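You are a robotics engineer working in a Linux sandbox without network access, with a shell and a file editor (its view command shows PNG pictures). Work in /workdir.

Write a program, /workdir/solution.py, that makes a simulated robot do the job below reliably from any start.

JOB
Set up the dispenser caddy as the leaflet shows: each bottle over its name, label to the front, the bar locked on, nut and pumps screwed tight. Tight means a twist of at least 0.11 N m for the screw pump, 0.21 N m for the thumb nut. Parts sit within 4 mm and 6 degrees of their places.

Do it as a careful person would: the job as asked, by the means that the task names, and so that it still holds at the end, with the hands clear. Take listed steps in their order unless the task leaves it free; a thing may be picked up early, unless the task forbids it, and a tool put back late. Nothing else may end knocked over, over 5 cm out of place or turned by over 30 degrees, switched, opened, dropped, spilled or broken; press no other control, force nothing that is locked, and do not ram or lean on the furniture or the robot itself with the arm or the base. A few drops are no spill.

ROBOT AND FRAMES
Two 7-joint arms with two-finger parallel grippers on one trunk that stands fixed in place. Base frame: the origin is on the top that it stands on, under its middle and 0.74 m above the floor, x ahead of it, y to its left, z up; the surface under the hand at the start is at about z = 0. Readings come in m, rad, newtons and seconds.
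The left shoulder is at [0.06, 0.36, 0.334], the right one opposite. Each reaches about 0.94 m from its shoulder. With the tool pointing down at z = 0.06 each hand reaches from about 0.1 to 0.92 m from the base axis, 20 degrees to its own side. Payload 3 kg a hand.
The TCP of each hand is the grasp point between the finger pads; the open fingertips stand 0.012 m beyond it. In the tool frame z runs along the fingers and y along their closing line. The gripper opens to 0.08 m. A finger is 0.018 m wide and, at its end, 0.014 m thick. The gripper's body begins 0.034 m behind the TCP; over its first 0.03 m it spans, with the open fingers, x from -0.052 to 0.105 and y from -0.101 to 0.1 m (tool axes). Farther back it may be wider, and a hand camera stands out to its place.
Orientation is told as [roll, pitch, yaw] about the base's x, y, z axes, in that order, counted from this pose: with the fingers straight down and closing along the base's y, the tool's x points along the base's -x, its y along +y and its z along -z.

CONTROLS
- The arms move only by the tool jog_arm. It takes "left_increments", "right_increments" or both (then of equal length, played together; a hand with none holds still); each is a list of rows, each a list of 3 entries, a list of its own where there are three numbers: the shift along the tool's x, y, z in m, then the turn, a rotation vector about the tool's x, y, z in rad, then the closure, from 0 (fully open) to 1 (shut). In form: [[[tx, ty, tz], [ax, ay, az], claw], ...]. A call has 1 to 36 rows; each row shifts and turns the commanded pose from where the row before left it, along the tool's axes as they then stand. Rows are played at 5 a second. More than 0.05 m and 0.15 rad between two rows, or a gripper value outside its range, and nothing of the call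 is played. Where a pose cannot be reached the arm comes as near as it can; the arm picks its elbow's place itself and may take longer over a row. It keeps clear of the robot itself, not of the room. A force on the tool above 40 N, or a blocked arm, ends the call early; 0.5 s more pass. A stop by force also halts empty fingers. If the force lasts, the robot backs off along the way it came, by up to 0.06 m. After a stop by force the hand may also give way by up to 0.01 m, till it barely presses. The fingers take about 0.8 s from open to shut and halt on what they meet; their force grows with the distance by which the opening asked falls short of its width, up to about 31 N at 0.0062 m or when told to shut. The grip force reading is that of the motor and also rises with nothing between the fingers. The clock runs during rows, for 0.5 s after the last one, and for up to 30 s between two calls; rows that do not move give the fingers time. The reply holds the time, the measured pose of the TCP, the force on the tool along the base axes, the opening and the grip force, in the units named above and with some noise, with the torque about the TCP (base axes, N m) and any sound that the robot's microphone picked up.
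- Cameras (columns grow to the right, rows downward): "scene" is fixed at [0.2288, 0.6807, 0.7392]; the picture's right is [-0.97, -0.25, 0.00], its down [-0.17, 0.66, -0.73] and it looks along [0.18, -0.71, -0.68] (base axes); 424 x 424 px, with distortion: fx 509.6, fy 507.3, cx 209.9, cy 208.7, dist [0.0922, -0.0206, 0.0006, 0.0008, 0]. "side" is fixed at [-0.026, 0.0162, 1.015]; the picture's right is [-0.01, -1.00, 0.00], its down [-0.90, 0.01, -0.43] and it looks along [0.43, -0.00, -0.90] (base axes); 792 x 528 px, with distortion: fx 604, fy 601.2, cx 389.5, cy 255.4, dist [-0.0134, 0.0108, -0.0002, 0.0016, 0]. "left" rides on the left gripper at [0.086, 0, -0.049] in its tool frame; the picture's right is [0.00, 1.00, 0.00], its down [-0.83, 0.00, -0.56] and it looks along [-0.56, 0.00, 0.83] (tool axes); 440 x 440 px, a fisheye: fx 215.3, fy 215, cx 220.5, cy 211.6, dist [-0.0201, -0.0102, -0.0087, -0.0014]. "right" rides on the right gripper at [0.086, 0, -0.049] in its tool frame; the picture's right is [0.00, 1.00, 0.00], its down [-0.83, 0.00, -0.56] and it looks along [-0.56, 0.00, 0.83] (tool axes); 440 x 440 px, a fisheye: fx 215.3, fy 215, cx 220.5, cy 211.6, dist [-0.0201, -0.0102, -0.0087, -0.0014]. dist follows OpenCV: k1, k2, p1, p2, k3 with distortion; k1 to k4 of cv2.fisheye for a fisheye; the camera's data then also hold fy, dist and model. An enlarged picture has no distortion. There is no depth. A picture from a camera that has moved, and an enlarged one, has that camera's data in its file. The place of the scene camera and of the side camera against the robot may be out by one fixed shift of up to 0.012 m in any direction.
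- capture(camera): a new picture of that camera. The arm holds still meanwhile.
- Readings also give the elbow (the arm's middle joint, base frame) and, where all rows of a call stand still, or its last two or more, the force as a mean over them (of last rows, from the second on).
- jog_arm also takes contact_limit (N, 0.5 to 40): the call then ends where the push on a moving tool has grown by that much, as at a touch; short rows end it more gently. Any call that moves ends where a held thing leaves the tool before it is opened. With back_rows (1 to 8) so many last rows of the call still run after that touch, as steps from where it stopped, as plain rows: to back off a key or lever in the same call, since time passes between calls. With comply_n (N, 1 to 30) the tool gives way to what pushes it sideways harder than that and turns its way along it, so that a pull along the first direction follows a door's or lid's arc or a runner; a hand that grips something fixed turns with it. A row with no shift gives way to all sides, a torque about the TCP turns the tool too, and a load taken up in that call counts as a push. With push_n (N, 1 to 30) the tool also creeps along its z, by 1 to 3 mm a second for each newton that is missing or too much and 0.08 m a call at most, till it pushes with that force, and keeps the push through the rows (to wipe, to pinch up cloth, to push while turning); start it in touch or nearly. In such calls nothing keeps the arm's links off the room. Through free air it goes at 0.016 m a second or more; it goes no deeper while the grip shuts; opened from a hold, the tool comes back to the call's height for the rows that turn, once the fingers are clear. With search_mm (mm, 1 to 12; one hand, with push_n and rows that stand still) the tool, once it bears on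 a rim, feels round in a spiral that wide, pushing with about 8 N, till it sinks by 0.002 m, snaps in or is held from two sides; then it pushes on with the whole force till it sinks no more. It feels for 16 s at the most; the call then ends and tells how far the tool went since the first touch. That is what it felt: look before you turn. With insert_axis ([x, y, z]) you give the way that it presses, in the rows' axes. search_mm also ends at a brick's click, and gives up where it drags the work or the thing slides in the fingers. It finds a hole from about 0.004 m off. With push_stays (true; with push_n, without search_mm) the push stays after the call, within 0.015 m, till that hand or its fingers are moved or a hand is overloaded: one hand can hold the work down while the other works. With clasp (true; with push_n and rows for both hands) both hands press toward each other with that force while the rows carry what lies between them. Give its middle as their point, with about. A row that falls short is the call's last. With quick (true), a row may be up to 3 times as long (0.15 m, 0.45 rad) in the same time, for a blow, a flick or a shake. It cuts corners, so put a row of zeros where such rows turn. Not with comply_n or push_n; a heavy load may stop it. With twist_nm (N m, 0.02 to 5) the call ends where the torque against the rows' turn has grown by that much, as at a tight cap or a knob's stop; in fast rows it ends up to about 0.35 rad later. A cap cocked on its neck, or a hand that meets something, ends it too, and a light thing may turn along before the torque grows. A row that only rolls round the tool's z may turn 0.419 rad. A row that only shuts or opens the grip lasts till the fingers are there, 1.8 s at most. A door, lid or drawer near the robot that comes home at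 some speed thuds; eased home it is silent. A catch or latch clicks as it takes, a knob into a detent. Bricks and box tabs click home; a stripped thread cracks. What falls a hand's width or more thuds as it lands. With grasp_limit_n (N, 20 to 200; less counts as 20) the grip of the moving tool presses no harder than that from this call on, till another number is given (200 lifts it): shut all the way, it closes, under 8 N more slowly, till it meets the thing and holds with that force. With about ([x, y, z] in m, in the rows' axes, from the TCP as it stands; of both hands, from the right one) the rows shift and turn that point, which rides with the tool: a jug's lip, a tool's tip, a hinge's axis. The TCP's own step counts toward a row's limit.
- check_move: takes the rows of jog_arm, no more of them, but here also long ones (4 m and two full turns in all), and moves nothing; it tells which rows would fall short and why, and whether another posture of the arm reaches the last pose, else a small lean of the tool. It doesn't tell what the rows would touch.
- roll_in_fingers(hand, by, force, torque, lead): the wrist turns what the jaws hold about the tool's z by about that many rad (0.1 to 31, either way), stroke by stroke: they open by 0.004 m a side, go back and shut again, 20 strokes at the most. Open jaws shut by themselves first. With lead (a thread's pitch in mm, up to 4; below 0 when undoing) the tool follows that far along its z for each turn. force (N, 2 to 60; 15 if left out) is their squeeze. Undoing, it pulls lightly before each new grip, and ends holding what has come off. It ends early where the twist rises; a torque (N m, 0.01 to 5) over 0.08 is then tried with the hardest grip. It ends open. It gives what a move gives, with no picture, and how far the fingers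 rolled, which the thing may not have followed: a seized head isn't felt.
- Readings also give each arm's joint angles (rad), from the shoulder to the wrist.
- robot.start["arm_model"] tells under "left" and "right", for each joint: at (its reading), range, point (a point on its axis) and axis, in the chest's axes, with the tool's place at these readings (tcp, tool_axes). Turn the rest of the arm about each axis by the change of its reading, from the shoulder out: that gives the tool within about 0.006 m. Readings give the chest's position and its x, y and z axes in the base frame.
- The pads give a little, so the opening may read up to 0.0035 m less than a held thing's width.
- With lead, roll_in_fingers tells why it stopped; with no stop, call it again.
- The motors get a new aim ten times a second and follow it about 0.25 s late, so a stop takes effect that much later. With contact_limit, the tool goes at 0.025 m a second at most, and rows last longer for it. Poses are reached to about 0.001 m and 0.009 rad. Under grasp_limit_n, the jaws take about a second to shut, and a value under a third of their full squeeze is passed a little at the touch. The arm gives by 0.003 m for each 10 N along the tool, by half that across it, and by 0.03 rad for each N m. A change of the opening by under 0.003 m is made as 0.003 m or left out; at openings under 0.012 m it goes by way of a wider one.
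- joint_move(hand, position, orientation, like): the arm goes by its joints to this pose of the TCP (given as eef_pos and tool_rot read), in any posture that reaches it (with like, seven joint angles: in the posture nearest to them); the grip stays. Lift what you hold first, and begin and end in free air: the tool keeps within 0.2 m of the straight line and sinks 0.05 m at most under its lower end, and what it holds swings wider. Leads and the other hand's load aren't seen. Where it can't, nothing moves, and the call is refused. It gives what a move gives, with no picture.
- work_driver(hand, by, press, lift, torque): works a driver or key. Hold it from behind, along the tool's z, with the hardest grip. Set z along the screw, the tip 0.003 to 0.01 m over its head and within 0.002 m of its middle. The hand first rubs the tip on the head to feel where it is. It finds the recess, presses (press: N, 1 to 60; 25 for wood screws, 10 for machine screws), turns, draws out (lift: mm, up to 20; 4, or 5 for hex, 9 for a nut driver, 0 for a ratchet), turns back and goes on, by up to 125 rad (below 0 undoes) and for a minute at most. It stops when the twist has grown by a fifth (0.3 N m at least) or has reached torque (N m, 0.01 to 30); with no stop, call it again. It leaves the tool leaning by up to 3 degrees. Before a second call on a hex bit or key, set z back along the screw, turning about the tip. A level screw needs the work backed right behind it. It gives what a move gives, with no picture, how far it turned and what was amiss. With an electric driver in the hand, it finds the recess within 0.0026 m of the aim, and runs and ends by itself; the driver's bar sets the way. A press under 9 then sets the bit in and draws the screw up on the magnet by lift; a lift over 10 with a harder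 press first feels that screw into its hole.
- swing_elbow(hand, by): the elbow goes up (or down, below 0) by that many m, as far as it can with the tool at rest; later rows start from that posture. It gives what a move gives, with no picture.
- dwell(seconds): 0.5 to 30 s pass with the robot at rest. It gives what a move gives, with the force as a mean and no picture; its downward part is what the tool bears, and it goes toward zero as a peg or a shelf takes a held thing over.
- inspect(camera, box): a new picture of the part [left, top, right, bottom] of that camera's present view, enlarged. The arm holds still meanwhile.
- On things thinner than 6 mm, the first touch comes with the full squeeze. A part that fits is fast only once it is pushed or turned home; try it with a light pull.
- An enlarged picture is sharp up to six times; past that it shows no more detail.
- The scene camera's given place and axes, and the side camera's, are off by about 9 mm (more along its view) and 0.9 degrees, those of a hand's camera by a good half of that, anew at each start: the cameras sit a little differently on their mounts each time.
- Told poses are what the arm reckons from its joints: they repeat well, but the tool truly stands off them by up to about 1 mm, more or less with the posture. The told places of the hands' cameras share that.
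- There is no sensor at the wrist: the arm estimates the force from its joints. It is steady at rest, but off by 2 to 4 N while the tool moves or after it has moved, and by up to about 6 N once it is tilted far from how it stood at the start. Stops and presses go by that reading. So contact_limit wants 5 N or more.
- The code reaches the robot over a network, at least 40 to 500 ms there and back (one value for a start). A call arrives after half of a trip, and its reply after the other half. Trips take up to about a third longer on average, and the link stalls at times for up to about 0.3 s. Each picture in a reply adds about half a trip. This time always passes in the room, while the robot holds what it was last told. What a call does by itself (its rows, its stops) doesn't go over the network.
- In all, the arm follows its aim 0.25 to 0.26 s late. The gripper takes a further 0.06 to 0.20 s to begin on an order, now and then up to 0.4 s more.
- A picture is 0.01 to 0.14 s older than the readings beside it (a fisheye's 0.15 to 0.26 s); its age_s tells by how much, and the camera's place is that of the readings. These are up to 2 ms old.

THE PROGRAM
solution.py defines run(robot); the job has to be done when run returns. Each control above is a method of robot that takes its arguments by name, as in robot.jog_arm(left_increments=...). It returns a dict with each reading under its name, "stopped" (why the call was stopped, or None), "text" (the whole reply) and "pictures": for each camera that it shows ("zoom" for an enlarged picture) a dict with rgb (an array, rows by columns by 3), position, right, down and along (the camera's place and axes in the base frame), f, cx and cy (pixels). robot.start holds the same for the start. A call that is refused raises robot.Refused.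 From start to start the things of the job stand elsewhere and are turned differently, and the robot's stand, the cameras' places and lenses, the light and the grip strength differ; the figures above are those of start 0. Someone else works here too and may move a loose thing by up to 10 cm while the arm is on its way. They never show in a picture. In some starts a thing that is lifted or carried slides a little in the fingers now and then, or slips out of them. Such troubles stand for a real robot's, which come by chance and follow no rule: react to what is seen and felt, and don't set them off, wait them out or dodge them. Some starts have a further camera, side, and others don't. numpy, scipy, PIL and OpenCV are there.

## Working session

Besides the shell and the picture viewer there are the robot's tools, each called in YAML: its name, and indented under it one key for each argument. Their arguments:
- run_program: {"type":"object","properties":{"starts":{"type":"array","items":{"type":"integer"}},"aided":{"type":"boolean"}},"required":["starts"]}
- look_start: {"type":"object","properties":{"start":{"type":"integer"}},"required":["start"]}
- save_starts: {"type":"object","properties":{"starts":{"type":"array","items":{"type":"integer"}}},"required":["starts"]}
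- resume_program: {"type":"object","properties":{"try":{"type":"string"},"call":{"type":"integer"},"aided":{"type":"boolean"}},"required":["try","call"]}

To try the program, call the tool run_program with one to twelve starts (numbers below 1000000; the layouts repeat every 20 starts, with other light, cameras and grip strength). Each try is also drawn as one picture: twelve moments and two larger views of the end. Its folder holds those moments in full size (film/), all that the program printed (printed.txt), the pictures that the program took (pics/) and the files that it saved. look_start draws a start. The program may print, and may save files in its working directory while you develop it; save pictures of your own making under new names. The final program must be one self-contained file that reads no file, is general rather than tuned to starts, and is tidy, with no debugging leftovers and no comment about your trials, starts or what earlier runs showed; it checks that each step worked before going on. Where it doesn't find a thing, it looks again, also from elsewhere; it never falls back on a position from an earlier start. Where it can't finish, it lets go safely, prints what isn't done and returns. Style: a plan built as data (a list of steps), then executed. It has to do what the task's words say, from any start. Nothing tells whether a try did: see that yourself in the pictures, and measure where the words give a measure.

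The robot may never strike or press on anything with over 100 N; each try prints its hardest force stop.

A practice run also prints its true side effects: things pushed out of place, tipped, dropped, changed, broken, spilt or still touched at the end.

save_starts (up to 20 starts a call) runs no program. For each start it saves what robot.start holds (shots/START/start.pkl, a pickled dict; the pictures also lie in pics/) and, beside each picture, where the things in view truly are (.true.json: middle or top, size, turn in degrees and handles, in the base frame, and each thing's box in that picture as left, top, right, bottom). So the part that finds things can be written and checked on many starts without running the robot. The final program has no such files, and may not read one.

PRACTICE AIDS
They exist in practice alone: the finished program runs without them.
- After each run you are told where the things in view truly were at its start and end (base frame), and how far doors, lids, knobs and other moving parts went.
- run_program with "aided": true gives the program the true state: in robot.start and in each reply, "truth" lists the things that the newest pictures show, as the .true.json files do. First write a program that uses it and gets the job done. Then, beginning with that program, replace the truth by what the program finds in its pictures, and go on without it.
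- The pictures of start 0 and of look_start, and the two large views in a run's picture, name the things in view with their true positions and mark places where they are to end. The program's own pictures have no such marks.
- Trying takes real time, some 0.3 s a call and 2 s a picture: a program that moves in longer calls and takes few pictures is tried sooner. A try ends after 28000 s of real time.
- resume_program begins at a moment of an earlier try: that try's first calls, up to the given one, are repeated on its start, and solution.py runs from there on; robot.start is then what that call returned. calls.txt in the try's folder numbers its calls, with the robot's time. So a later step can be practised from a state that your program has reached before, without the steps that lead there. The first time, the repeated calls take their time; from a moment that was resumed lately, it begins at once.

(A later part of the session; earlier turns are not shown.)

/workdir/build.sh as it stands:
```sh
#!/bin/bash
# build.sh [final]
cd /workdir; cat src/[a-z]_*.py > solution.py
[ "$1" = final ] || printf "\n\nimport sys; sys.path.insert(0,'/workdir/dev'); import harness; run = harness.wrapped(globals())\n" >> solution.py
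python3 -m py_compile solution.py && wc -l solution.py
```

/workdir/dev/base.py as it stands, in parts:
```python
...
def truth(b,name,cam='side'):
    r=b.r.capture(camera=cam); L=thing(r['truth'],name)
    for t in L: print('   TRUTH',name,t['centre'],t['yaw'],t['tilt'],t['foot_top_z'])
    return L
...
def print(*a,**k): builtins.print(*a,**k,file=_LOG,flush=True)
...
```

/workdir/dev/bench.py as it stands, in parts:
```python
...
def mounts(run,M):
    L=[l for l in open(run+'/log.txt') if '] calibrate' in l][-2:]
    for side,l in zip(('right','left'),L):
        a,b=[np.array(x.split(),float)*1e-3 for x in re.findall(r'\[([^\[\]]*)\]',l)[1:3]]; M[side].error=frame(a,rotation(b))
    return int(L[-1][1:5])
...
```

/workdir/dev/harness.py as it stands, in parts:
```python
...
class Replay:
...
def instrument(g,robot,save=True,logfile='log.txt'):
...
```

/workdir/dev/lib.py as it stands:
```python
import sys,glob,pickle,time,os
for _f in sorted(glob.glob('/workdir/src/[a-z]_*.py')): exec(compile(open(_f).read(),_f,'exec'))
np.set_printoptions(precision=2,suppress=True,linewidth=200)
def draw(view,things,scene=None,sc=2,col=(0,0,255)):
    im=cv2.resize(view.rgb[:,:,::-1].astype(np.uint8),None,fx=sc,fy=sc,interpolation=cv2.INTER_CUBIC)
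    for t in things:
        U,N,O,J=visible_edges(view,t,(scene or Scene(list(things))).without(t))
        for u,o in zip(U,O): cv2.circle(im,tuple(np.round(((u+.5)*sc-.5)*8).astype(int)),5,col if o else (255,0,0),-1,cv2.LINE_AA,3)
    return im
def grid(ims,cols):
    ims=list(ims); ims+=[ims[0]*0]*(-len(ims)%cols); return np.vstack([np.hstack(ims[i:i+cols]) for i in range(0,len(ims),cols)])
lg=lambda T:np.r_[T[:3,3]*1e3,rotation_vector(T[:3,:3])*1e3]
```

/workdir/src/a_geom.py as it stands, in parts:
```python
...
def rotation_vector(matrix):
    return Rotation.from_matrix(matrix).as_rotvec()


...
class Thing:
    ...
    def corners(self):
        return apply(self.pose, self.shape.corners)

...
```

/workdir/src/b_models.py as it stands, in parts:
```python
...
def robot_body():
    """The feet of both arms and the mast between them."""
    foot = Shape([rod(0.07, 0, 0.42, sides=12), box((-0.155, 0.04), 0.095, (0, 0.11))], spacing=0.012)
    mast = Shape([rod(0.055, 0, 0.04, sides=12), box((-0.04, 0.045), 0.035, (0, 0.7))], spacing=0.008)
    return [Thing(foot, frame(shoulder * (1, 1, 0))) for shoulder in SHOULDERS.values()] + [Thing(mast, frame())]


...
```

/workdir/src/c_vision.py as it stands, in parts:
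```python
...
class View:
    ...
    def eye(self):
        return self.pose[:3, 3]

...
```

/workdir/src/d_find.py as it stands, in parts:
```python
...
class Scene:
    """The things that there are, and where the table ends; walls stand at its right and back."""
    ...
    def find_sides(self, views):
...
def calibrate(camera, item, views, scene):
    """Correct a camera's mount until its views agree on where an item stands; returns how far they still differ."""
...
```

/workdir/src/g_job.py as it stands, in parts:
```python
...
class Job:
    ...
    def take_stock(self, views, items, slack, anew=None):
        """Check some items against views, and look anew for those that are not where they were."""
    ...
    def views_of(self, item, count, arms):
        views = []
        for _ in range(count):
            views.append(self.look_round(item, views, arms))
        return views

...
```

```bash
cd /workdir && sed -n 1,290p src/g_job.py
```

```text
# ----------------------------------------------------------------- the job

SURVEY = [('left', 0.42), ('left', 0.13), ('right', -0.38), ('right', -0.12)]
NOOKS = [(0.15, 0.15), (0.15, -0.15), (0.5, -0.4), (0.5, 0.45), (0.15, 0.6), (0.2, -0.52)]
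NUDGES = [0 * Z] + [radius * compass(angle + 150 * radius) for radius in (0.0018, 0.0035) for angle in angles(6)]
SLIDES = [(0.001, 0.008, 0.04), (0.003, 0.08, 0.12), (0.007, 0.25, 0.12)]    # shift, pitch and roll in the fingers
NUT_TORQUE = 0.28
COLLAR_TURN = 12.6


class Job:
    def __init__(self, robot):
        self.rig = Rig(robot)
        self.arms, self.busy = list(self.rig.arms.values()), None
        self.leaflet, self.rest = Item(leaflet_shape(), name='leaflet', twins=[spin(HALF * Z)]), Thing(rest_shape())
        self.caddy = Item(caddy_shape(), name='caddy', twins=[spin(HALF * Z)])
        self.stand = Item(stand_shape(), name='pump stand')
        self.bottles = {name: make_bottle(name, colour) for name, colour in zip(POCKETS, ('brown', 'green', 'white'))}
        self.bar, self.nut, self.pumps = make_bar(), make_nut(), [make_pump() for _ in POCKETS]
        self.items = [self.leaflet, self.caddy, self.stand, *self.bottles.values(), self.bar, *self.pumps, self.nut]
        self.scene = Scene(robot_body() + self.items + [self.rest])
        for name, x in POCKETS.items():
            self.bottles[name].goals = [Place(frame((x, 0, POCKET_FLOOR)), self.caddy, (0.13, 0.026))]
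        self.bar.goals = [Place(frame((BAR_MIDDLE, 0, POST_TOP)), self.caddy, (0.05, 0.032), aside=0.06)]
        self.nut.goals = [Place(standing((POST, 0, NUT_LOOSE), yaw), self.caddy, (0.04, 0.016), 0.0025) for yaw in angles(4)]
        self.necks = {name: Place(standing((x, 0, COLLAR_LOOSE), 0.04), self.caddy, (TUBE + 0.03, 0.018), 0.0025)
                      for name, x in POCKETS.items()}
        self.holes = [Place(standing((x, 0, STAND_TOP), yaw), self.stand, (TUBE + 0.025, TUBE + 0.008), 0.04)
                      for x in STAND_HOLES for yaw in angles(12)]
        self.fitted = {}    # the parts that are in their places for good, with their poses on the caddy
        self.threads = {}   # for each pump on a neck: the yaw at which it was set on, and how far it is turned in

    def fit_in(self, part, offset):
        """From now on a part is one with the caddy."""
        self.caddy.shape, self.fitted[part] = self.caddy.shape.joined(part.shape, offset), offset
        for group in (self.items, self.scene.members, self.pumps):
            if part in group:
                group.remove(part)

    # moving about

    def travel(self, arm, goal):
        """Move a hand: directly, or else by way of its parking place."""
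        room = Room(self.scene.without(arm.held))
        for stops in ([goal], [PARKING[arm.side], goal]):
            routes = [arm.route(a, b, room, arm.opening, arm.load) for a, b in zip([arm.pose] + stops, stops)]
            if all(routes):
                for route in routes:
                    arm.travel(route)
                return
        raise Trouble(f'there is no clear way for the {arm.side} arm')

    def park(self, arm):
        if separation(arm.pose, PARKING[arm.side])[0] > 0.02:
            self.travel(arm, PARKING[arm.side])

    def use(self, arm):
        """Clear the way for one arm."""
        self.busy = arm
        self.park(arm.other)

    # looking

    def seats(self, item):
        """The poses that a part has in the places made for it, with their play."""
        if item in self.pumps and self.stand.pose is not None:
            yield [hole.pose for hole in self.holes], RESTING
        if self.caddy.pose is None:
            return
        if item in self.pumps:
            yield [neck.pose @ standing(-0.002 * Z, yaw) for neck in self.necks.values() for yaw in angles(8)], THREADED
        elif item is self.nut:
            yield [self.caddy.pose @ frame((POST, 0, z)) for z in (NUT_LOOSE, BAR_TOP)], THREADED
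        elif item.goals:
            yield [item.goals[0].pose], SEATED

    def find(self, item, views, former):
        hints, known = list(self.seats(item)), [] if former is None else [former]
        if known:
            near = [([pose for pose in poses if separation(pose, former)[0] < 0.012], play) for poses, play in hints]
            hints = near + [(known, RESTING)] + hints
        fit = locate(item, hints, views, self.scene.without(item))
        if fit.fair or fit.good:
            item.pose = min((fit.pose @ turn for turn in item.same),
                            key=lambda pose: 9 * tilt_of(pose) + sum(separation(pose, old)[1] for old in known))
            if item is self.bar and abs(item.pose[2, 3] - REST_TOP) < 0.004:
                self.rest.pose = item.pose @ frame((0.005, 0, -REST_TOP))

    def confirm(self, item, views, slack):
        """Whether views bear out an item's pose, or at least don't speak against it; it follows them beyond a slack."""
        evidence = evidence_on(item, views, self.scene)
        fit = evidence.follow(item.pose, [0.3 * RESTING, RESTING])
        if fit.present and item.drift(fit.pose) > slack:
            item.pose = fit.pose
        return fit.present or evidence.rate(item.pose).support > -0.1

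    def take_stock(self, views, items, slack, anew=None):
        """Check some items against views, and look anew for those that are not where they were."""
        doubtful = {item: item.pose for item in items
                    if item is anew or item.pose is None or not self.confirm(item, views, slack)}
        for item in doubtful:
            item.pose = None
        for item, former in doubtful.items():
            self.find(item, views, former)

    def overview(self):
        views = []
        for side, y in SURVEY:
            arm = self.rig.arms[side]
            self.use(arm)
            self.travel(arm, frame((0.4, y, 0.36), rotation(0.5 * Y) @ DOWN))
            arm.open()
            views.append(arm.look())
        return views

    def look_round(self, item, views, arms):
        """A close view of an item from a side that the views so far leave out."""
        points, outward = marks_on(item)
        others, room = self.scene.without(item).things, Room(self.scene)

        @lru_cache(None)
        def sight(eye):
            clear = unhidden(np.array(eye), points, others)
            return clear, clear & (np.sum(unit(eye - points) * outward, 1) > 0.37)

        fresh = ~np.any([sight(tuple(view.eye))[1] for view in views] + [np.zeros(len(points), bool)], 0)
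        options = [(cost + arm.strain(pose) + (2 if views else 0.4) * (arm is not self.busy) - 2 * sight(eye)[0].mean()
                    - 8 * (sight(eye)[1] & fresh).mean() + sum(np.linalg.norm(eye - v.eye) < 0.1 for v in views), arm, pose)
                   for cost, eye, pose in viewpoints(item.middle) for arm in arms if not arm.held]
        for cost, arm, pose in sorted(options, key=lambda option: option[0]):
            if cost < np.inf and pose[2, 3] > 0.16 and room.clearance(arm, [pose], FULL_OPENING) > 0.025:
                self.use(arm)
                route = arm.route(arm.pose, pose, room, FULL_OPENING)
                if route and arm.reaches(pose):
                    arm.travel(route)
                    arm.open()
                    return arm.look(item.corners)
        raise Trouble(f'there is no way to look at the {item.name}')

    def views_of(self, item, count, arms):
        views = []
        for _ in range(count):
            views.append(self.look_round(item, views, arms))
        return views

    def search(self, item):
        """Look for a missing item behind other things and in the corners of the table."""
        hides = [thing.middle for thing in (self.caddy, self.stand) if thing.pose is not None]
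        for spot in hides + [np.r_[nook, 0.03] for nook in NOOKS]:
            nook = Item(Shape([box(0.1, 0.1, 0.03)]), frame(spot), 'table')
            self.find(item, self.views_of(nook, 2, self.arms), None)
            if item.pose is not None:
                return
        raise Trouble(f'the {item.name} is nowhere to be seen')

    def examine(self, item):
        """Place an item and its neighbours from close by, and find the label of a bottle."""
        if item.pose is None:
            self.search(item)
        views = []
        for _ in range(6):
            views.append(self.look_round(item, views, self.arms))
            if len(views) > 1:
                centre = item.middle
                near = [other for other in self.items if other.pose is None
                        or other.shape.distance(apply(inverse(other.pose), [centre])) < 0.1]
                self.take_stock(views, near, 0.001, item)
                if item.pose is None or self.caddy.pose is None:
                    raise Trouble(f'the {item.name} or the caddy is not where it was')
                if np.linalg.norm(item.middle - centre) > 0.025:
                    views = []
                elif item.sides != 4 or read_label(item, views, self.scene.without(item)) or len(views) > 3:
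                    return
        raise Trouble(f'the {item.name} cannot be made out')

    def refit(self, item, view, plays, slack=0.0, leeway=0.012):
        """Bring an item's pose up to date with one more view."""
        fit = evidence_on(item, [view], self.scene).follow(item.pose, plays)
        if not fit.present or np.linalg.norm(fit.pose[:3, 3] - item.pose[:3, 3]) > leeway:
            raise Trouble(f'the {item.name} is not where it was')
        if item.drift(fit.pose) > slack:
            item.pose = fit.pose

    def watch(self, part, view):
        """Bring the caddy and a screw part on it up to date with one more view; returns the part's pose on it."""
        offset = inverse(self.caddy.pose) @ part.pose
        self.refit(self.caddy, view, [0.3 * RESTING, RESTING])
        part.pose = self.caddy.pose @ standing(np.r_[part.goals[0].offset[:2, 3], offset[2, 3]], heading(offset[:3, 0]))
        self.refit(part, view, [THREADED * (1, 1, 0.4, 1, 1, 0.3), THREADED * (1, 1, 1, 1, 1, 2)])
        return inverse(self.caddy.pose) @ part.pose

    # taking and putting

    def places_for(self, part):
        """A part's goals; then where it can be put down to be gripped afresh: first upright, then lying."""
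        yield part.goals
        room = Room(self.scene.without(part))
        spots = [standing(spot, yaw) for spot in free_spots(room) for yaw in angles(8)]
        upright = [Place(spot) for spot in spots]
        if part in self.pumps:
            upright = [hole for hole in self.holes if self.stand.pose is not None
                       and room.gap(Thing(part.shape, shifted(hole.pose, 0.005 * Z))) > -0.001]
        elif part is self.bar and self.rest.pose is not None:
            upright += [Place(self.rest.pose @ standing(REST_TOP * Z, yaw)) for yaw in angles(2)]
        final = [(arm.strain(goal.pose @ grasp), arm, grasp, goal) for goal in part.goals for arm in self.arms
                 for (_, grasp), *_ in holds_on(part, goal.pose) if grasp[2, 2] < -0.8]
        final = [(cost + cramp(hand_fits(arm, goal.pose @ grasp, part.opening(grasp), room)), arm, grasp)
                 for cost, arm, grasp, goal in sorted(final, key=lambda option: option[0])[:40]]
        yield rated_places(part, upright, final, room)
        flat = [Place(spot @ rest @ same) for spot in spots for rest in part.rests for same in part.same
                if abs(rest[2, 2]) < 0.5]
        slanted = [(0, arm, frame(part.spots[0], rotation(side * Z) @ rotation(lean * Y) @ DOWN))
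                   for arm in self.arms for side in angles(part.sides) for lean in (-TURN / 8, TURN / 8)]
        yield rated_places(part, flat, slanted, room)

    def plan_pick(self, part):
        """Arm, grasp and way out for taking a part so that it can go to the best kind of place."""
        room, rest = Room(self.scene), Room(self.scene.without(part))
        holds, ways = holds_on(part, part.pose), list(itertools.islice(ways_out(part, rest), 5))
        starts = [(arm.strain(hand) + 0.2 * (arm is not self.busy) + 2 * part.tried(arm, hand), arm, i)
                  for arm in self.arms for i, hand in enumerate(part.pose @ group[0][1] for group in holds)]

        @lru_cache(None)
        def leaving(arm, i, k):
            grasp = holds[i][k][1]
            hand = part.pose @ grasp
            cost = cramp(hand_fits(arm, hand, part.opening(grasp), room))
            for way in ways if cost < np.inf and arm.posture(hand) is not None else ():
                poses = along_path([shifted(hand, offset) for offset in [0 * Z] + way], 0.012, 1)
                if rest.clearance(arm, poses, part.width(grasp)) > SNUG:
                    return cost, way
            return np.inf, None

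        @lru_cache(None)
        def in_reach(arm, i, k):
            grasp = holds[i][k][1]
            return arm.route(PARKING[arm.side], backed(part.pose @ grasp), room, part.opening(grasp)) is not None

        def variants(cost, arm, i, place):
            for k, (extra, grasp) in enumerate(holds[i]):
                tight, way = leaving(arm, i, k)
                if way:
                    tight += cramp(hand_fits(arm, place.pose @ grasp, part.opening(grasp), rest))
                    yield cost + extra + tight, arm, i, k, way, place
                    if tight == 0:
                        return

        for places in self.places_for(part):
            options = [(cost + arm.strain(place.pose @ holds[i][0][1]) + place.cost, arm, i, place)
                       for cost, arm, i in starts if cost < np.inf for place in places]
            options = (option for option in cheapest_first(options, variants) if in_reach(*option[1:4]))
            for _, arm, i, k, way, place in itertools.islice(options, 40):
                grasp = holds[i][k][1]
                lifted = shifted(part.pose @ grasp, way[-1])
                if way_to_place(arm, part, grasp, lifted, place, rest):
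                    self.use(arm)
                    if arm.reaches(part.pose @ grasp, lifted, place.pose @ grasp):
                        return arm, grasp, way
        raise Trouble(f'there is no way to take the {part.name} and put it down')

    def approach(self, arm, part, grasp):
        """Go to where the hand stands ready to take a part; returns its view from there."""
        arm.grip(part.opening(grasp))
        self.travel(arm, backed(part.pose @ grasp))
        return arm.look(part.corners)

    def take_aim(self, arm, place, anchor_in_view, slack=0.0):
        """See how the held part sits in the fingers and where its place is."""
        part, plays = arm.held, []
        view = arm.look(np.vstack([part.corners, apply(place.pose, part.spots[:1])]))
        for shift, pitch, roll in SLIDES:
            plays.append(freedom((shift, 0.0004, shift), (0.005, pitch, 0.005), arm.pose[:3, :3]))
            if part.sides > 4 and part.width(arm.grasp) == part.girth:
                plays[-1][3:, 5] = roll * part.pose[:3, 2]
        self.refit(part, view, plays, slack, 0.04)
        arm.grasp = inverse(part.pose) @ arm.pose
        if place.anchor and anchor_in_view:
            self.refit(place.anchor, view, [0.3 * RESTING, RESTING], slack)

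    def set_down(self, arm, place):
        """Lower the held part from the entrance of a place until it sits there; returns whether it does."""
        part, room = arm.held, Room(self.scene.without(arm.held))

        def hand(offset):
            return shifted(place.pose, offset) @ arm.grasp

        for stage, height in enumerate(place.stops[1:] + place.stops[-1:]):
            self.take_aim(arm, place, stage == 0 or not place.aside)
            if hand_fits(arm, hand(0 * Z), part.opening(arm.grasp), room) < SNUG / 2:
                return False
```

```bash
cd /workdir && sed -n 290,560p src/g_job.py; cat dev/harness.py
```

```text
                return False
            level = hand((part.pose[2, 3] - place.pose[2, 3]) * Z)
            arm.go([level, level, hand(height * Z)], SLOW, contact_limit=10)
        for nudge in NUDGES if place.anchor else NUDGES[:1]:
            above = hand(nudge + place.stops[-1] * Z)
            arm.go([above], SLOW)
            arm.trim(above)
            arm.move([hand(nudge - 0.003 * Z)], GENTLE, contact_limit=7)
            if part.pose[2, 3] < place.pose[2, 3] + place.slack:
                return True
            arm.go([shifted(arm.pose, (above[2, 3] - arm.pose[2, 3]) * Z)], SLOW)
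            self.take_aim(arm, place, not place.aside, 0.002)
        return False

    def deliver(self, arm):
        """Put the held part into the best kind of place that will have it."""
        part, failed = arm.held, []
        while len(failed) < 3:
            room = Room(self.scene.without(part))
            places = (place for level in self.places_for(part)
                      for place in sorted(level, key=lambda place: arm.strain(place.pose @ arm.grasp) + place.cost)
                      if arm.strain(place.pose @ arm.grasp) < np.inf
                      and all(separation(place.pose, other.pose)[0] > 0.001 for other in failed))
            routes = ((place, way_to_place(arm, part, arm.grasp, arm.pose, place, room)) for place in places)
            place, route = next(((place, route) for place, route in routes
                                 if route and arm.reaches(place.pose @ arm.grasp)), (None, None))
            if not place:
                break
            arm.travel(route)
            if self.set_down(arm, place):
                return arm.let_go()
            arm.go([shifted(arm.pose, (place.stops[0] + place.pose[2, 3] - part.pose[2, 3]) * Z)], SLOW)
            failed.append(place)
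        raise Trouble(f'the {part.name} cannot be put down')

    def bring(self, choose):
        """Move a part until it is seen to sit in one of its goals; returns it."""
        for _ in range(7):
            part = choose()
            self.examine(part)
            if part is not choose():
                continue
            if any(goal.holds(part) for goal in part.goals):
                return part
            arm, grasp, way_out = self.plan_pick(part)
            part.tries.append((arm, part.pose @ grasp))
            self.refit(part, self.approach(arm, part, grasp), [0.3 * RESTING, RESTING])
            arm.take(part, grasp)
            arm.go([shifted(arm.pose, offset) for offset in way_out], SLOW, contact_limit=14)
            self.deliver(arm)
        raise Trouble(f'the {part.name} does not stay in its place')

    # screwing

    def plan_stroke(self, part, sides, angle):
        """Arm, grasp and sweep for turning a screw part in from above by up to an angle."""
        room = Room(self.scene.without(part))
        part.pose = standing(part.pose[:3, 3], heading(part.pose[:3, 0]))
        for sweep in (angle, 0.7 * angle, 0.4 * angle):
            options = []
            for arm, side in itertools.product(self.arms, sides):
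                grasp = frame(part.spots[0], rotation(side * Z) @ DOWN)
                poses = [part.pose @ grasp @ spin(share * sweep * Z) for share in np.linspace(0, 1, 12)]
                options.append((max(map(arm.strain, poses)) + 0.5 * (arm is not self.busy), arm, grasp, poses))
            for cost, arm, grasp, poses in sorted(options, key=lambda option: option[0]):
                if cost < np.inf and room.clearance(arm, poses, part.opening(grasp)) > SNUG:
                    self.use(arm)
                    route = arm.route(arm.pose, backed(poses[0]), Room(self.scene), part.opening(grasp))
                    if route and arm.reaches(poses[0], poses[-1]):
                        return arm, grasp, sweep
        raise Trouble(f'there is no room to turn the {part.name}')

    def stroke(self, arm, part, grasp, sweep, pitch):
        """Turn a screw part in with fingers that squeeze with 20 N, pressing lightly and following its thread."""
        self.watch(part, self.approach(arm, part, grasp))
        arm.take(part, grasp, 20)
        start = arm.pose @ frame(0.0008 * Z)
        arm.go([start @ standing(angle * pitch / TURN * Z, angle) for angle in np.linspace(0, sweep, 12)])

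    def pump_for(self, name):
        """The pump on a bottle, or else the handiest of those that are on none."""
        def order(pump):
            if pump.pose is None:
                return 1, 9
            on = [other for other, neck in self.necks.items() if separation(neck.pose, pump.pose)[0] < 0.015]
            if on:
                return 0 if name in on else 2, 0
            return 1, round(tilt_of(pump.pose)) + 0.01 * self.pumps.index(pump)
        pump = min(self.pumps, key=order)
        pump.goals = [self.necks[name]]
        return pump

    # the steps

    def get_bearings(self):
        for arm in self.arms:
            arm.go([shifted(arm.pose, max(0.43 - arm.pose[2, 3], 0) * Z)])
        views = self.overview()
        self.scene.find_sides(views)
        self.take_stock(views, [self.leaflet, self.caddy, self.stand, *self.bottles.values()], 0)
        if self.caddy.pose is None or self.leaflet.pose is None:
            raise Trouble('the caddy or the leaflet is not in sight')
        self.scene.back = max(thing.corners[:, 0].max() for thing in (self.caddy, self.leaflet))
        for arm in self.arms[::-1]:
            close = self.views_of(self.caddy, 5, [arm])
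            if calibrate(arm.camera, self.caddy, close, Scene(robot_body() + [self.leaflet])) > 0.002:
                raise Trouble(f'the views of the {arm.side} camera do not agree')
        self.scene.find_sides(views)
        self.take_stock(views, [item for item in self.items if item is not self.caddy], 0)

    def seat(self, part):
        self.fit_in(self.bring(lambda: part), part.goals[0].offset)

    def seat_bottle(self, name):
        self.seat(self.bottles[name])

    def seat_bar(self):
        self.seat(self.bar)

    def screw_nut(self):
        """Roll the nut in until the twist has twice in a row risen to the torque, and see that it sits on the bar."""
        nut = self.bring(lambda: self.nut)
        arm, grasp, sweep = self.plan_stroke(nut, angles(12), 2.6)
        self.stroke(arm, nut, grasp, sweep, NUT_PITCH)
        axes, stops, arm.held = arm.pose[:3, :3], 0, None
        for _ in range(7):
            reply = self.rig.call('roll_in_fingers', hand=arm.side, by=0.8 if stops else 21, force=15,
                                  torque=NUT_TORQUE, lead=1000 * NUT_PITCH)
            stops = stops + 1 if 'rose to the torque' in reply['text'] else 0
            arm.grip(nut.girth + FINGER_ROOM)
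            if stops == 2:
                break
            arm.go([frame(arm.pose[:3, 3], axes)])
        nut.pose[2, 3] = max(arm.pose[2, 3] - grasp[2, 3], BAR_TOP)
        arm.let_go()
        if self.watch(nut, arm.look(nut.corners))[2, 3] > BAR_TOP + 0.0025 or stops < 2:
            raise Trouble('the nut is not tight on the bar')
        self.fit_in(nut, frame((POST, 0, BAR_TOP)))

    def screw_pump(self, name):
        """Turn a pump in, stroke by stroke, until it is down and stays behind in the fingers."""
        pump, lags = self.bring(lambda: self.pump_for(name)), 0
        yaw = heading((inverse(self.caddy.pose) @ pump.pose)[:3, 0])
        first, turned = self.threads.get(name, (yaw, 0.0))
        turned += wrap(first - yaw - turned)
        for _ in range(14):
            angle = 0.6 if lags else np.clip(COLLAR_TURN + 0.5 - turned, 0.6, HALF)
            arm, grasp, sweep = self.plan_stroke(pump, (QUARTER, -QUARTER), angle)
            self.threads[name] = first, turned + sweep / 2
            self.stroke(arm, pump, grasp, sweep, COLLAR_PITCH)
            arm.let_go()
            offset = self.watch(pump, arm.look(pump.corners))
            lag = wrap(turned + sweep - first + heading(offset[:3, 0]))
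            turned, lags = turned + sweep - lag, lags + 1 if lag > 0.25 else 0
            self.threads[name] = first, turned
            if lags + (turned > COLLAR_TURN - 0.3) > 1 and offset[2, 3] < COLLAR_TIGHT + 0.0025:
                return self.fit_in(pump, standing((POCKETS[name], 0, COLLAR_TIGHT), heading(offset[:3, 0])))
        raise Trouble(f'the pump of the {name} does not come tight')

    def check_all(self):
        """See that every part still sits in its place, and take the hands away."""
        views = self.views_of(self.caddy, 2, self.arms)
        self.take_stock(views, [self.caddy], 0)
        if self.caddy.pose is None:
            raise Trouble('the caddy is not where it was')
        for part, offset in self.fitted.items():
            part.pose = self.caddy.pose @ offset
        apart = replace(self.scene, members=[*self.scene.without(self.caddy).members, *self.fitted,
                                             Thing(caddy_shape(), self.caddy.pose)])
        for part in self.fitted:
            if evidence_on(part, views, apart).rate(part.pose).match < 0.5:
                raise Trouble(f'the {part.name} is not seen in its place')
        for arm in self.arms:
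            self.park(arm)

    # after trouble

    def stand_back(self):
        """Take the hands out of what they were doing; they keep a loose part."""
        for arm in self.arms:
            part = arm.held
            if part and not any(goal.holds(part) for goal in part.goals):
                arm.move([shifted(arm.pose, max(0.15 - lowest(part.shape, part.pose), 0) * Z)], SLOW, contact_limit=14)
            elif not part and arm.closure == 1 and arm.opening > 0.003:
                arm.abandon()
            elif arm.pose[2, 3] < 0.16:
                arm.let_go()

    def recover(self):
        """See where everything is now, and put down what is held."""
        self.stand_back()
        self.take_stock(self.overview(), [item for item in self.items if all(item is not arm.held for arm in self.arms)], 0.004)
        if self.caddy.pose is None:
            self.search(self.caddy)
        self.empty_hands()

    def empty_hands(self):
        for arm in self.arms:
            if arm.held:
                self.use(arm)
                self.deliver(arm)

    def leave(self):
        """End with empty hands that are clear of everything."""
        for action in (self.stand_back, self.empty_hands, *[arm.abandon for arm in self.arms if arm.held],
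                       *[partial(self.park, arm) for arm in self.arms]):
            try:
                action()
            except Trouble as trouble:
                print('trouble:', trouble)


@dataclass
class Step:
    """What to do, and for which bottles; among these the order is free."""
    task: str
    action: object
    names: tuple = ((),)


EACH_BOTTLE = [(name,) for name in POCKETS]
PLAN = [
    Step('find the things on the table', Job.get_bearings),
    Step('stand the {} over its name, label to the front', Job.seat_bottle, EACH_BOTTLE),
    Step('lay the bar over the necks and the stud', Job.seat_bar),
    Step('screw the nut tight', Job.screw_nut),
    Step('screw a pump tight on the {}', Job.screw_pump, EACH_BOTTLE),
    Step('check the finished caddy', Job.check_all),
]
ATTEMPTS = 5


def carry_out(job, step):
    """Do a step, with fresh attempts after trouble; returns the tasks that are left undone."""
    waiting, troubled = list(step.names), False
    for _ in range(ATTEMPTS + 2 * len(waiting)):
        try:
            if troubled and step is not PLAN[0]:
                job.recover()
            step.action(job, *waiting[0])
            print('done:', step.task.format(*waiting.pop(0)))
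            troubled = False
        except Trouble as trouble:
            print('trouble:', trouble)
            waiting, troubled = waiting[1:] + waiting[:1], True
        if not waiting:
            break
    return [step.task.format(*names) for names in waiting]


def run(robot):
    job, undone = Job(robot), []
    for step in PLAN:
        undone += [step.task.format(*names) for names in step.names] if undone else carry_out(job, step)
    job.leave()
    for task in undone:
        print('NOT DONE:', task)
"""dev only: wraps the program's namespace with logging; also replays logs offline"""
import pickle,time,os,sys,traceback,builtins,numpy as np,cv2
np.set_printoptions(precision=2,suppress=True,linewidth=220)
TN={'caddy':'dispenser caddy','bar':'locking bar','nut':'thumb nut','pump':'screw pump'}
def pack(r):
    r=dict(r); r['pictures']={k:dict(p,rgb=cv2.imencode('.png',np.asarray(p['rgb']))[1]) for k,p in (r.get('pictures') or {}).items()}; return r
def unpack(r):
    r=dict(r); r['pictures']={k:dict(p,rgb=cv2.imdecode(p['rgb'],1)) for k,p in r['pictures'].items()}; return r
def records(path):
    with open(path,'rb') as f:
        while True:
            try: yield pickle.load(f)
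            except (EOFError,pickle.UnpicklingError): return
class Stop(BaseException): pass
class Proxy:
    def __init__(s,robot,out,save=True):
        s.r=robot; s.Refused=robot.Refused; s.n=0; s.out=out; s.truth={}; s.t=0
        s.f=open('calls.pkl','wb') if save else None
        s.start=s.note('start',{},robot.start)
    def note(s,name,k,r):
        if s.f: pickle.dump((name,k,pack(r)),s.f); s.f.flush()
        if r.get('truth') and r.get('pictures'):
            for n in {t['name'] for t in r['truth']}:
                new=[t for t in r['truth'] if t['name']==n]
                s.truth[n]=new+([t for t in s.truth.get(n,[]) if all(np.linalg.norm(np.subtract(t['centre'],u['centre']))>.02 for u in new)][:3-len(new)] if n=='screw pump' else [])
        s.t=r.get('t',s.t)
        return {k:v for k,v in r.items() if k!='truth'}
    def __getattr__(s,name):
        def f(**k):
            s.n+=1
            try: r=getattr(s.r,name)(**k)
            except s.Refused as e:
                s.out('REFUSED',name,e)
                if s.f: pickle.dump((name,k,dict(refused=str(e),pictures={})),s.f)
                raise
            if isinstance(s.r,Replay): s.n=s.r.i
            ex=[x for x in r['text'].split('\n') if x.strip() and not x.startswith(('left_','right_','chest','t:','head pan','truth')) and 'joints allow' not in x and 'every row' not in x and not x.startswith('hardest press') and 'another posture' not in x]
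            if ex and name not in('capture','inspect'):
                h=k.get('hand') or ('left' if 'left_increments' in k else 'right')
                s.out('   >',name,h[0],r.get(h+'_eef_pos'),r.get(h+'_contact_force'),' | '.join(ex).replace("the force on the tool changed by as much as was asked; the commanded pose now lies on the row's line, as far along as the tool got",'CONTACT')[:230])
            return s.note(name,k,r)
        return f
class Replay:
    class Refused(Exception): pass
    def __init__(s,path,stop=10**9):
        s.R=list(records(path)); s.i=0; s.start=unpack(s.R[0][2]); s.stop=stop
    def __getattr__(s,name):
        def f(**k):
            while name!='check_move' and s.i+1<len(s.R) and s.R[s.i+1][0]=='check_move': s.i+=1
            if s.i+1>=min(len(s.R),s.stop+1): raise Stop('end of log')
            if s.R[s.i+1][0]!=name:
                if name=='check_move': return dict(text='every row is in reach')
                raise Stop(f'diverged at {s.i+1}: {name} vs {s.R[s.i+1][0]}')
            s.i+=1; r=s.R[s.i][2]
            if 'refused' in r: raise s.Refused(r['refused'])
            return unpack(r)
        return f
def instrument(g,robot,save=True,logfile='log.txt'):
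    F=open(logfile,'w') if logfile else sys.stdout; t0=time.time(); P=None
    def out(*a): builtins.print(f'[{P.n if P else 0:4d} {P.t if P else 0:5.0f} {time.time()-t0:4.0f}]',*a,file=F,flush=True)
    P=Proxy(robot,out,save); g['P']=P; g['out']=out
    def pr(*a):
        out('##',*a)
        if save and not str(a[0]).startswith('done'): builtins.print(P.n,*a)
    g['print']=pr
    def err(item,pose=None):
        pose=item.pose if pose is None else pose
        if pose is None: return 'None'
        m=g['apply'](pose,item.shape.middle); T=P.truth.get(TN.get(item.name,item.name)); tilt=np.degrees(g['tilt_of'](pose)); yaw=np.degrees(g['heading'](pose[:3,0]))
        s=f'{(pose[:3,3]*1e3).round(1)} y{yaw:.0f} t{tilt:.1f}'
        if T:
            t=min(T,key=lambda t:np.linalg.norm(t['centre']-m)); s+=f' err{((m-t["centre"])*1e3).round(1)} dy{(yaw-t["yaw"]+180)%360-180:.0f} T{t["tilt"]}'
        return s
    g['err']=err; last={}
    def wrap(owner,name,after=None,before=None):
        fn=owner[name] if isinstance(owner,dict) else getattr(owner,name)
        def w(*a,**k):
            if before: before(*a,**k)
            r=fn(*a,**k)
            if after: after(r,*a,**k)
            return r
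        if isinstance(owner,dict): owner[name]=w
        else: setattr(owner,name,w)
    g['hook']=wrap; J=g['Job']; fs=lambda f:f's{f.support:.1f} m{f.match:.2f} o{f.outline:.2f}'
    wrap(J,'__init__',lambda r,j,*a:g.update(JOB=j))
    E=g['Evidence']; wrap(E,'follow',lambda r,*a:last.update(fit=r))
    wrap(g,'locate',lambda r,item,gs,views,sc:out(f' locate {item.name} v{len(views)}',fs(r),f'sc{r.score*1e4:.0f}',err(item,r.pose) if r.pose is not None else None))
    wrap(J,'confirm',lambda r,j,item,*a:(not r or not last['fit'].present) and out(' confirm',item.name,r,fs(last['fit']),err(item)))
    fn=J.refit
    def refit(j,item,*a,**k):
        p0=item.pose
        try: fn(j,item,*a,**k)
        finally: f=last['fit']; st=g['step_between'](p0,f.pose,p0[:3,3]); out(' refit',item.name,fs(f),'d',(st[:3]*1e3).round(1),np.degrees(st[3:]).round(1),err(item,f.pose))
    J.refit=refit
    wrap(g,'calibrate',lambda r,m,item,*a:out('calibrate',round(r*1e3,2),(m.error[:3,3]*1e3).round(1),(g['rotation_vector'](m.error[:3,:3])*1e3).round(1),err(item)))
    pat=[]
    wrap(g,'lettering',lambda r,*a:pat.append(None if r is None else round(float(r)*1e3,1)))
    wrap(g,'read_label',lambda r,b,*a:(out(' label',r,pat,err(b)),pat.clear()))
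    def gr(grasp): return f'spot{(grasp[:3,3]*1e3).round(1)} z{grasp[:3,2].round(2)} x{grasp[:3,0].round(2)}'
    wrap(J,'plan_pick',lambda r,j,part,*a:out('PICK',part.name,r[0].side,gr(r[1]),'out',(r[2][-1]*1e3).round()))
    wrap(J,'set_down',lambda r,j,arm,pl:out('SET',arm.held.name,r,'z',round((arm.held.pose[2,3]-pl.pose[2,3])*1e3,1),'on',pl.anchor.name if pl.anchor else ('table',pl.pose[:3,3].round(2),pl.pose[2,2].round(1))))
    wrap(J,'plan_stroke',lambda r,j,part,*a:out('TURN',part.name,r[0].side,round(r[2],2),{k[0]:round(float(v[1]),2) for k,v in j.threads.items()}))
    def snap(r,j,*a):
        if save: pickle.dump(dict(poses=[i.pose for i in j.all],rest=j.rest.pose,fitted=[(j.all.index(p),o) for p,o in j.fitted.items()],threads=j.threads,cams=[(a.camera.error,a.camera.table) for a in j.arms],table=(j.scene.left,j.scene.right,j.scene.back)),open(f'state_{P.n}.pkl','wb'))
    wrap(J,'__init__',lambda r,j,*a:setattr(j,'all',list(j.items)))
    wrap(J,'examine',snap); wrap(J,'fit_in',snap); wrap(J,'get_bearings',snap)
    wrap(g['Scene'],'find_sides',lambda r,s,*a:out('table',round(s.left,3),round(s.right,3),round(s.back,3)))
    return P
def restore(g,S):
    J=g['Job']; init=J.__init__
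    def new(j,robot):
        init(j,robot); j.rest.pose=S['rest']; j.threads=S['threads']; j.scene.left,j.scene.right,j.scene.back=S['table']
        for i,p in zip(j.all,S['poses']): i.pose=p
        for a,(e,t) in zip(j.arms,S['cams']): a.camera.error,a.camera.table=e,t
        for i,o in S['fitted']: j.fit_in(j.all[i],o)
        P=g['PLAN']; P[0].action=lambda j:None; names=list(g['POCKETS'])
        P[1].names=[(n,) for n in names if j.bottles[n] not in j.fitted]; P[2].names=[()]*(j.bar not in j.fitted); P[3].names=[()]*(j.nut not in j.fitted)
        P[4].names=[(n,) for n in names if not any(p.name=='pump' and abs(o[0,3]-g['POCKETS'][n])<.01 for p,o in j.fitted.items())]
        P[:]=[s for s in P if s.names][:S.get('steps',9)]
    J.__init__=new
def wrapped(g):
    run=g['run']
    def go(robot):
        resumed=robot.start['t']>1
        if resumed:
            folder,n,*steps=open('/workdir/dev/resume.txt').read().split(); folder='/workdir/runs/'+folder; start={}
            for i,(_,_,r) in zip(range(int(n)+1),records(folder+'/calls.pkl')): start.update({k:v for k,v in r.items() if k not in('pictures','refused')})
            robot.start={**start,**robot.start}
        P=instrument(g,robot)
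        if resumed: restore(g,dict(pickle.load(open(f'{folder}/state_{n}.pkl','rb')),steps=int(steps[0])+1 if steps else 9))
        try: run(P)
        except Exception: g['out'](traceback.format_exc()); builtins.print(traceback.format_exc()[-600:])
        g['out']('END')
    return go
```

```bash
cd /workdir && ./build.sh && cat dev/t6.py dev/bench.py dev/show.py | head -150; ls runs/027_start18 | head -20; nproc; df -h /workdir | tail -1
```

```text
1986 solution.py
import sys; sys.path.insert(0,'/workdir/dev')
exec(open('/workdir/dev/lib.py').read())
import harness
def views_of(run,lo=0,hi=10**9):
    """(index, side, View with detail, truth) for every capture in a run"""
    R=list(harness.records(run+'/calls.pkl')); M={'left':Camera(),'right':Camera()}
    class Rb: start=R[0][2]
    rig=Rig(Rb); out=[]
    for i,(n,k,r) in enumerate(R):
        if 'refused' in r: continue
        rig.readings.update(r)
        if not lo<=i<=hi: continue
        if n=='capture':
            v=View(harness.unpack(r)['pictures'][k['camera']],M[k['camera']],[t for a in rig.arms.values() for t in a.body()])
            v.i,v.side,v.truth,v.hand,v.opening=i,k['camera'],r.get('truth'),rig.arms[k['camera']].pose,rig.arms[k['camera']].opening; out.append(v)
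        if n=='inspect' and out: out[-1].detail=View(harness.unpack(r)['pictures']['zoom'],out[-1].camera,out[-1].screens)
    return out,M
if __name__=='__main__':
    V,M=views_of('runs/024_start13',26,218)
    V=[v for v in V if v.detail]
    print([(v.i,v.side[0]) for v in V])
    M['right'].error=frame(np.array([.3,-.5,6.6])*1e-3,rotation(np.array([3.3,5.3,4.7])*1e-3))
    M['left'].error=frame(np.array([3.7,-.2,-4])*1e-3,rotation(np.array([11.3,9.5,.3])*1e-3))
    c=Item(caddy_shape(),standing((.3997,.004,0),np.radians(-119.7))); ims=[]
    for v in V[:4]+V[8:12]:
        f=settle(c.shape,c.pose,[v],Scene(robot_body()),freedom(.003,.02))
        print(v.i,v.side,v.detail.size,f.support,f.outline,step_between(c.pose,f.pose,c.middle)*1e3)
        ims.append(cv2.resize(draw(v.detail,[Thing(c.shape,f.pose)],sc=1),(480,480),interpolation=cv2.INTER_AREA))
    cv2.imwrite('v/a.png',grid(ims,4))
import sys,re; sys.path.insert(0,'/workdir/dev')
import t6
from t6 import *
MAKE={'dispenser caddy':lambda:Item(caddy_shape(),name='caddy'),'pump stand':lambda:Item(stand_shape(),name='stand'),'leaflet':lambda:Item(leaflet_shape(),name='leaflet'),
 'shampoo bottle':lambda:make_bottle('shampoo','brown'),'conditioner bottle':lambda:make_bottle('conditioner','green'),'body wash bottle':lambda:make_bottle('body wash','white'),'locking bar':make_bar,'thumb nut':make_nut,'screw pump':make_pump}
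PROTO={k:f() for k,f in MAKE.items()}
def true_items(truth):
    out=[]
    for t in truth or []:
        if t['name'] in PROTO and t['tilt']<3:
            it=replace(PROTO[t['name']]); P=standing(0*Z,np.radians(t['yaw'])); it.pose=shifted(P,np.array(t['centre'])-apply(P,it.shape.middle))
            if abs(it.pose[2,3])<.0011: it.pose[2,3]=0
            out.append(it)
    return out
def mounts(run,M):
    L=[l for l in open(run+'/log.txt') if '] calibrate' in l][-2:]
    for side,l in zip(('right','left'),L):
        a,b=[np.array(x.split(),float)*1e-3 for x in re.findall(r'\[([^\[\]]*)\]',l)[1:3]]; M[side].error=frame(a,rotation(b))
    return int(L[-1][1:5])
if __name__=='__main__':
    run=sys.argv[1]; V,M=views_of(run); n0=mounts(run,M); rng=np.random.default_rng(0); out=[]; body=robot_body()
    for v in V:
        if not v.detail or v.i<n0: continue
        items=true_items(v.truth); sc=Scene(body+items,.7,-.6,.72)
        for it in items:
            if it.name=='leaflet' or v.detail.sees(apply(it.pose,it.shape.skin[::7]),sc.without(it).things).mean()<.15 or np.linalg.norm(it.middle-v.eye)>.35: continue
            others=sc.without(it)
            for rep in range(2):
                p0=nudged(it.pose,np.r_[rng.normal(size=2)*.0018,0,0,0,rng.normal()*.004/it.shape.radius/2],it.middle)
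                ev=Evidence(it.shape,it.middle,[v],others); c=[]
                starts=[p0,ev.climb(p0,RESTING)[1]]
                for s in starts:
                    th=Thing(it.shape,s); o,inf=fit_edges(th,[v],others,RESTING)
                    c.append(dict(err=step_between(it.pose,th.pose,it.middle),d=step_between(p0,th.pose,it.middle),o=o,sup=ev.support(th.pose),inf=inf))
                out.append(dict(i=v.i,side=v.side,name=it.name,r=it.shape.radius,c=c,held=np.linalg.norm(it.middle-v.hand[:3,3])<.06))
    pickle.dump(out,open('/tmp/bench_%s.pkl'%os.path.basename(run),'wb')); print(len(out))
"""show.py RUN call... : zoom pictures (with true things drawn) -> v/a.png ; -r raw"""
import sys; sys.path.insert(0,'/workdir/dev')
from bench import *
A=sys.argv[1:]; raw='-r' in A; mark='-m' in A; A=[a for a in A if a[0]!='-']; run='/workdir/runs/'+A[0]; C=list(map(int,A[1:])); V,M=views_of(run,min(C)-6,max(C)+2); mounts(run,M); ims=[]
for c in C:
    v=max((v for v in V if v.i<=c),key=lambda v:v.i); w=v if raw or not v.detail else v.detail
    im=draw(w,[t for t in true_items(v.truth) if t.name!='leaflet'] if mark else [],sc=1); im=cv2.resize(im,(400,400),interpolation=cv2.INTER_AREA); cv2.putText(im,f'{v.i}{v.side[0]}',(3,14),0,.5,(0,255,255)); ims.append(im)
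cv2.imwrite('/workdir/dev/v/a.png',grid(ims,min(4,len(ims))))
calls.pkl
calls.txt
film
film.png
log.txt
pics
printed.txt
solution.py
2
/dev/vda        252G  2.4G   79G   3% /
```

```bash
cd /workdir/dev && cat lib.py && cat > t10.py <<'E'
import sys; sys.path.insert(0,'/workdir/dev')
from bench import *
import time
run='/workdir/runs/'+sys.argv[1]
V,M=views_of(run,0,330); n0=mounts(run,M); E0={k:m.error for k,m in M.items()}
for m in M.values(): m.error=np.eye(4)
R=harness.Replay(run+'/calls.pkl'); g=globals()
P=harness.instrument(g,R,False,None); job=Job(P)
for v in V:
    for t in v.truth or []: P.truth.setdefault(t['name'],[]); P.truth[t['name']]+= [t] if v.i<n0 else []
views=V[:4]; job.scene.find_sides(views)
job.take_stock(views,[job.leaflet,job.caddy,job.stand,*job.bottles.values()],0)
job.scene.back=max(t.corners[:,0].max() for t in (job.caddy,job.leaflet))
for side in ('right','left'):
    close=[v for v in V[4:] if v.side==side and v.i<=n0]
    print(len(close),calibrate(M[side],job.caddy,close,Scene(robot_body()+[job.leaflet])), (E0[side][:3,3]*1e3).round(1),(rotation_vector(E0[side][:3,:3])*1e3).round(1))
job.scene.find_sides(views)
job.take_stock(views,[i for i in job.items if i is not job.caddy],0)
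for i in job.items: print(i.name,err(i))
E
OMP_NUM_THREADS=1 python3 t10.py 027_start18 2>&1 | cut -c1-200
```

```text
import sys,glob,pickle,time,os
for _f in sorted(glob.glob('/workdir/src/[a-z]_*.py')): exec(compile(open(_f).read(),_f,'exec'))
np.set_printoptions(precision=2,suppress=True,linewidth=200)
def draw(view,things,scene=None,sc=2,col=(0,0,255)):
    im=cv2.resize(view.rgb[:,:,::-1].astype(np.uint8),None,fx=sc,fy=sc,interpolation=cv2.INTER_CUBIC)
    for t in things:
        U,N,O,J=visible_edges(view,t,(scene or Scene(list(things))).without(t))
        for u,o in zip(U,O): cv2.circle(im,tuple(np.round(((u+.5)*sc-.5)*8).astype(int)),5,col if o else (255,0,0),-1,cv2.LINE_AA,3)
    return im
def grid(ims,cols):
    ims=list(ims); ims+=[ims[0]*0]*(-len(ims)%cols); return np.vstack([np.hstack(ims[i:i+cols]) for i in range(0,len(ims),cols)])
lg=lambda T:np.r_[T[:3,3]*1e3,rotation_vector(T[:3,:3])*1e3]
[   0     0    1] table 0.706 -0.618 0.78
[   0     0   31] calibrate 1.51 [-0.1  1.9  7.9] [ 6.7  8.6 -0.8] [418.3  17.   -0. ] y-105 t0.0 err[-0.7  1.  -0. ] dy-0 T0
[   0     0   31] ## 12 0.001512753927889081 [-0.3  2.   8.1] [7.6 9.4 0.1]
[   0     0   36] calibrate 1.22 [-1.1 -8.5 -4.1] [-9.6  2.6 -5. ] [418.7  16.1  -0. ] y-105 t0.0 err[-0.3  0.1 -0. ] dy0 T0
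[   0     0   36] ## 8 0.0012240977477166969 [-1.  -7.5 -3.9] [-4.6  2.   1.5]
[   0     0   36] table 0.71 -0.602 0.734
[   0     0   55] ## leaflet [623. 185.  -0.] y-87 t0.0 err[ 1.   0.  -0.5] dy-1 T0
[   0     0   55] ## caddy [418.7  16.1  -0. ] y-105 t0.0 err[-0.3  0.1 -0. ] dy0 T0
[   0     0   55] ## pump stand [ 445.  -265.7   -0. ] y113 t0.0 err[-1.   0.3 -0. ] dy-180 T0
[   0     0   55] ## shampoo bottle [432.7 360.2  -0. ] y-96 t0.0 err[ 0.7  0.2 -0. ] dy-5 T0
[   0     0   55] ## conditioner bottle [255.9 238.9  -0. ] y103 t0.0 err[ 0.9  0.9 -0. ] dy172 T0
[   0     0   55] ## body wash bottle [441.7 254.6  -0. ] y-74 t0.0 err[-0.3  0.6 -0. ] dy-89 T0
[   0     0   55] ## bar [232.3   8.6  12. ] y-82 t0.0 err[-1.7  0.6  0. ] dy0 T0
[   0     0   55] ## pump [ 419.2 -206.2   94. ] y-73 t0.0 err[-1.7  0.2 -0.5] dy2 T0
[   0     0   55] ## pump [ 444.6 -265.2   94. ] y-65 t0.0 err[-1.7 -0.  -0.5] dy2 T0
[   0     0   55] ## pump [ 469.3 -323.6   94. ] y-57 t0.0 err[-2.4  0.4 -0.5] dy2 T0
[   0     0   55] ## nut [ 297.3 -211.5   -0. ] y120 t0.0 err[-0.7  0.5 -0.5] dy-114 T0
```

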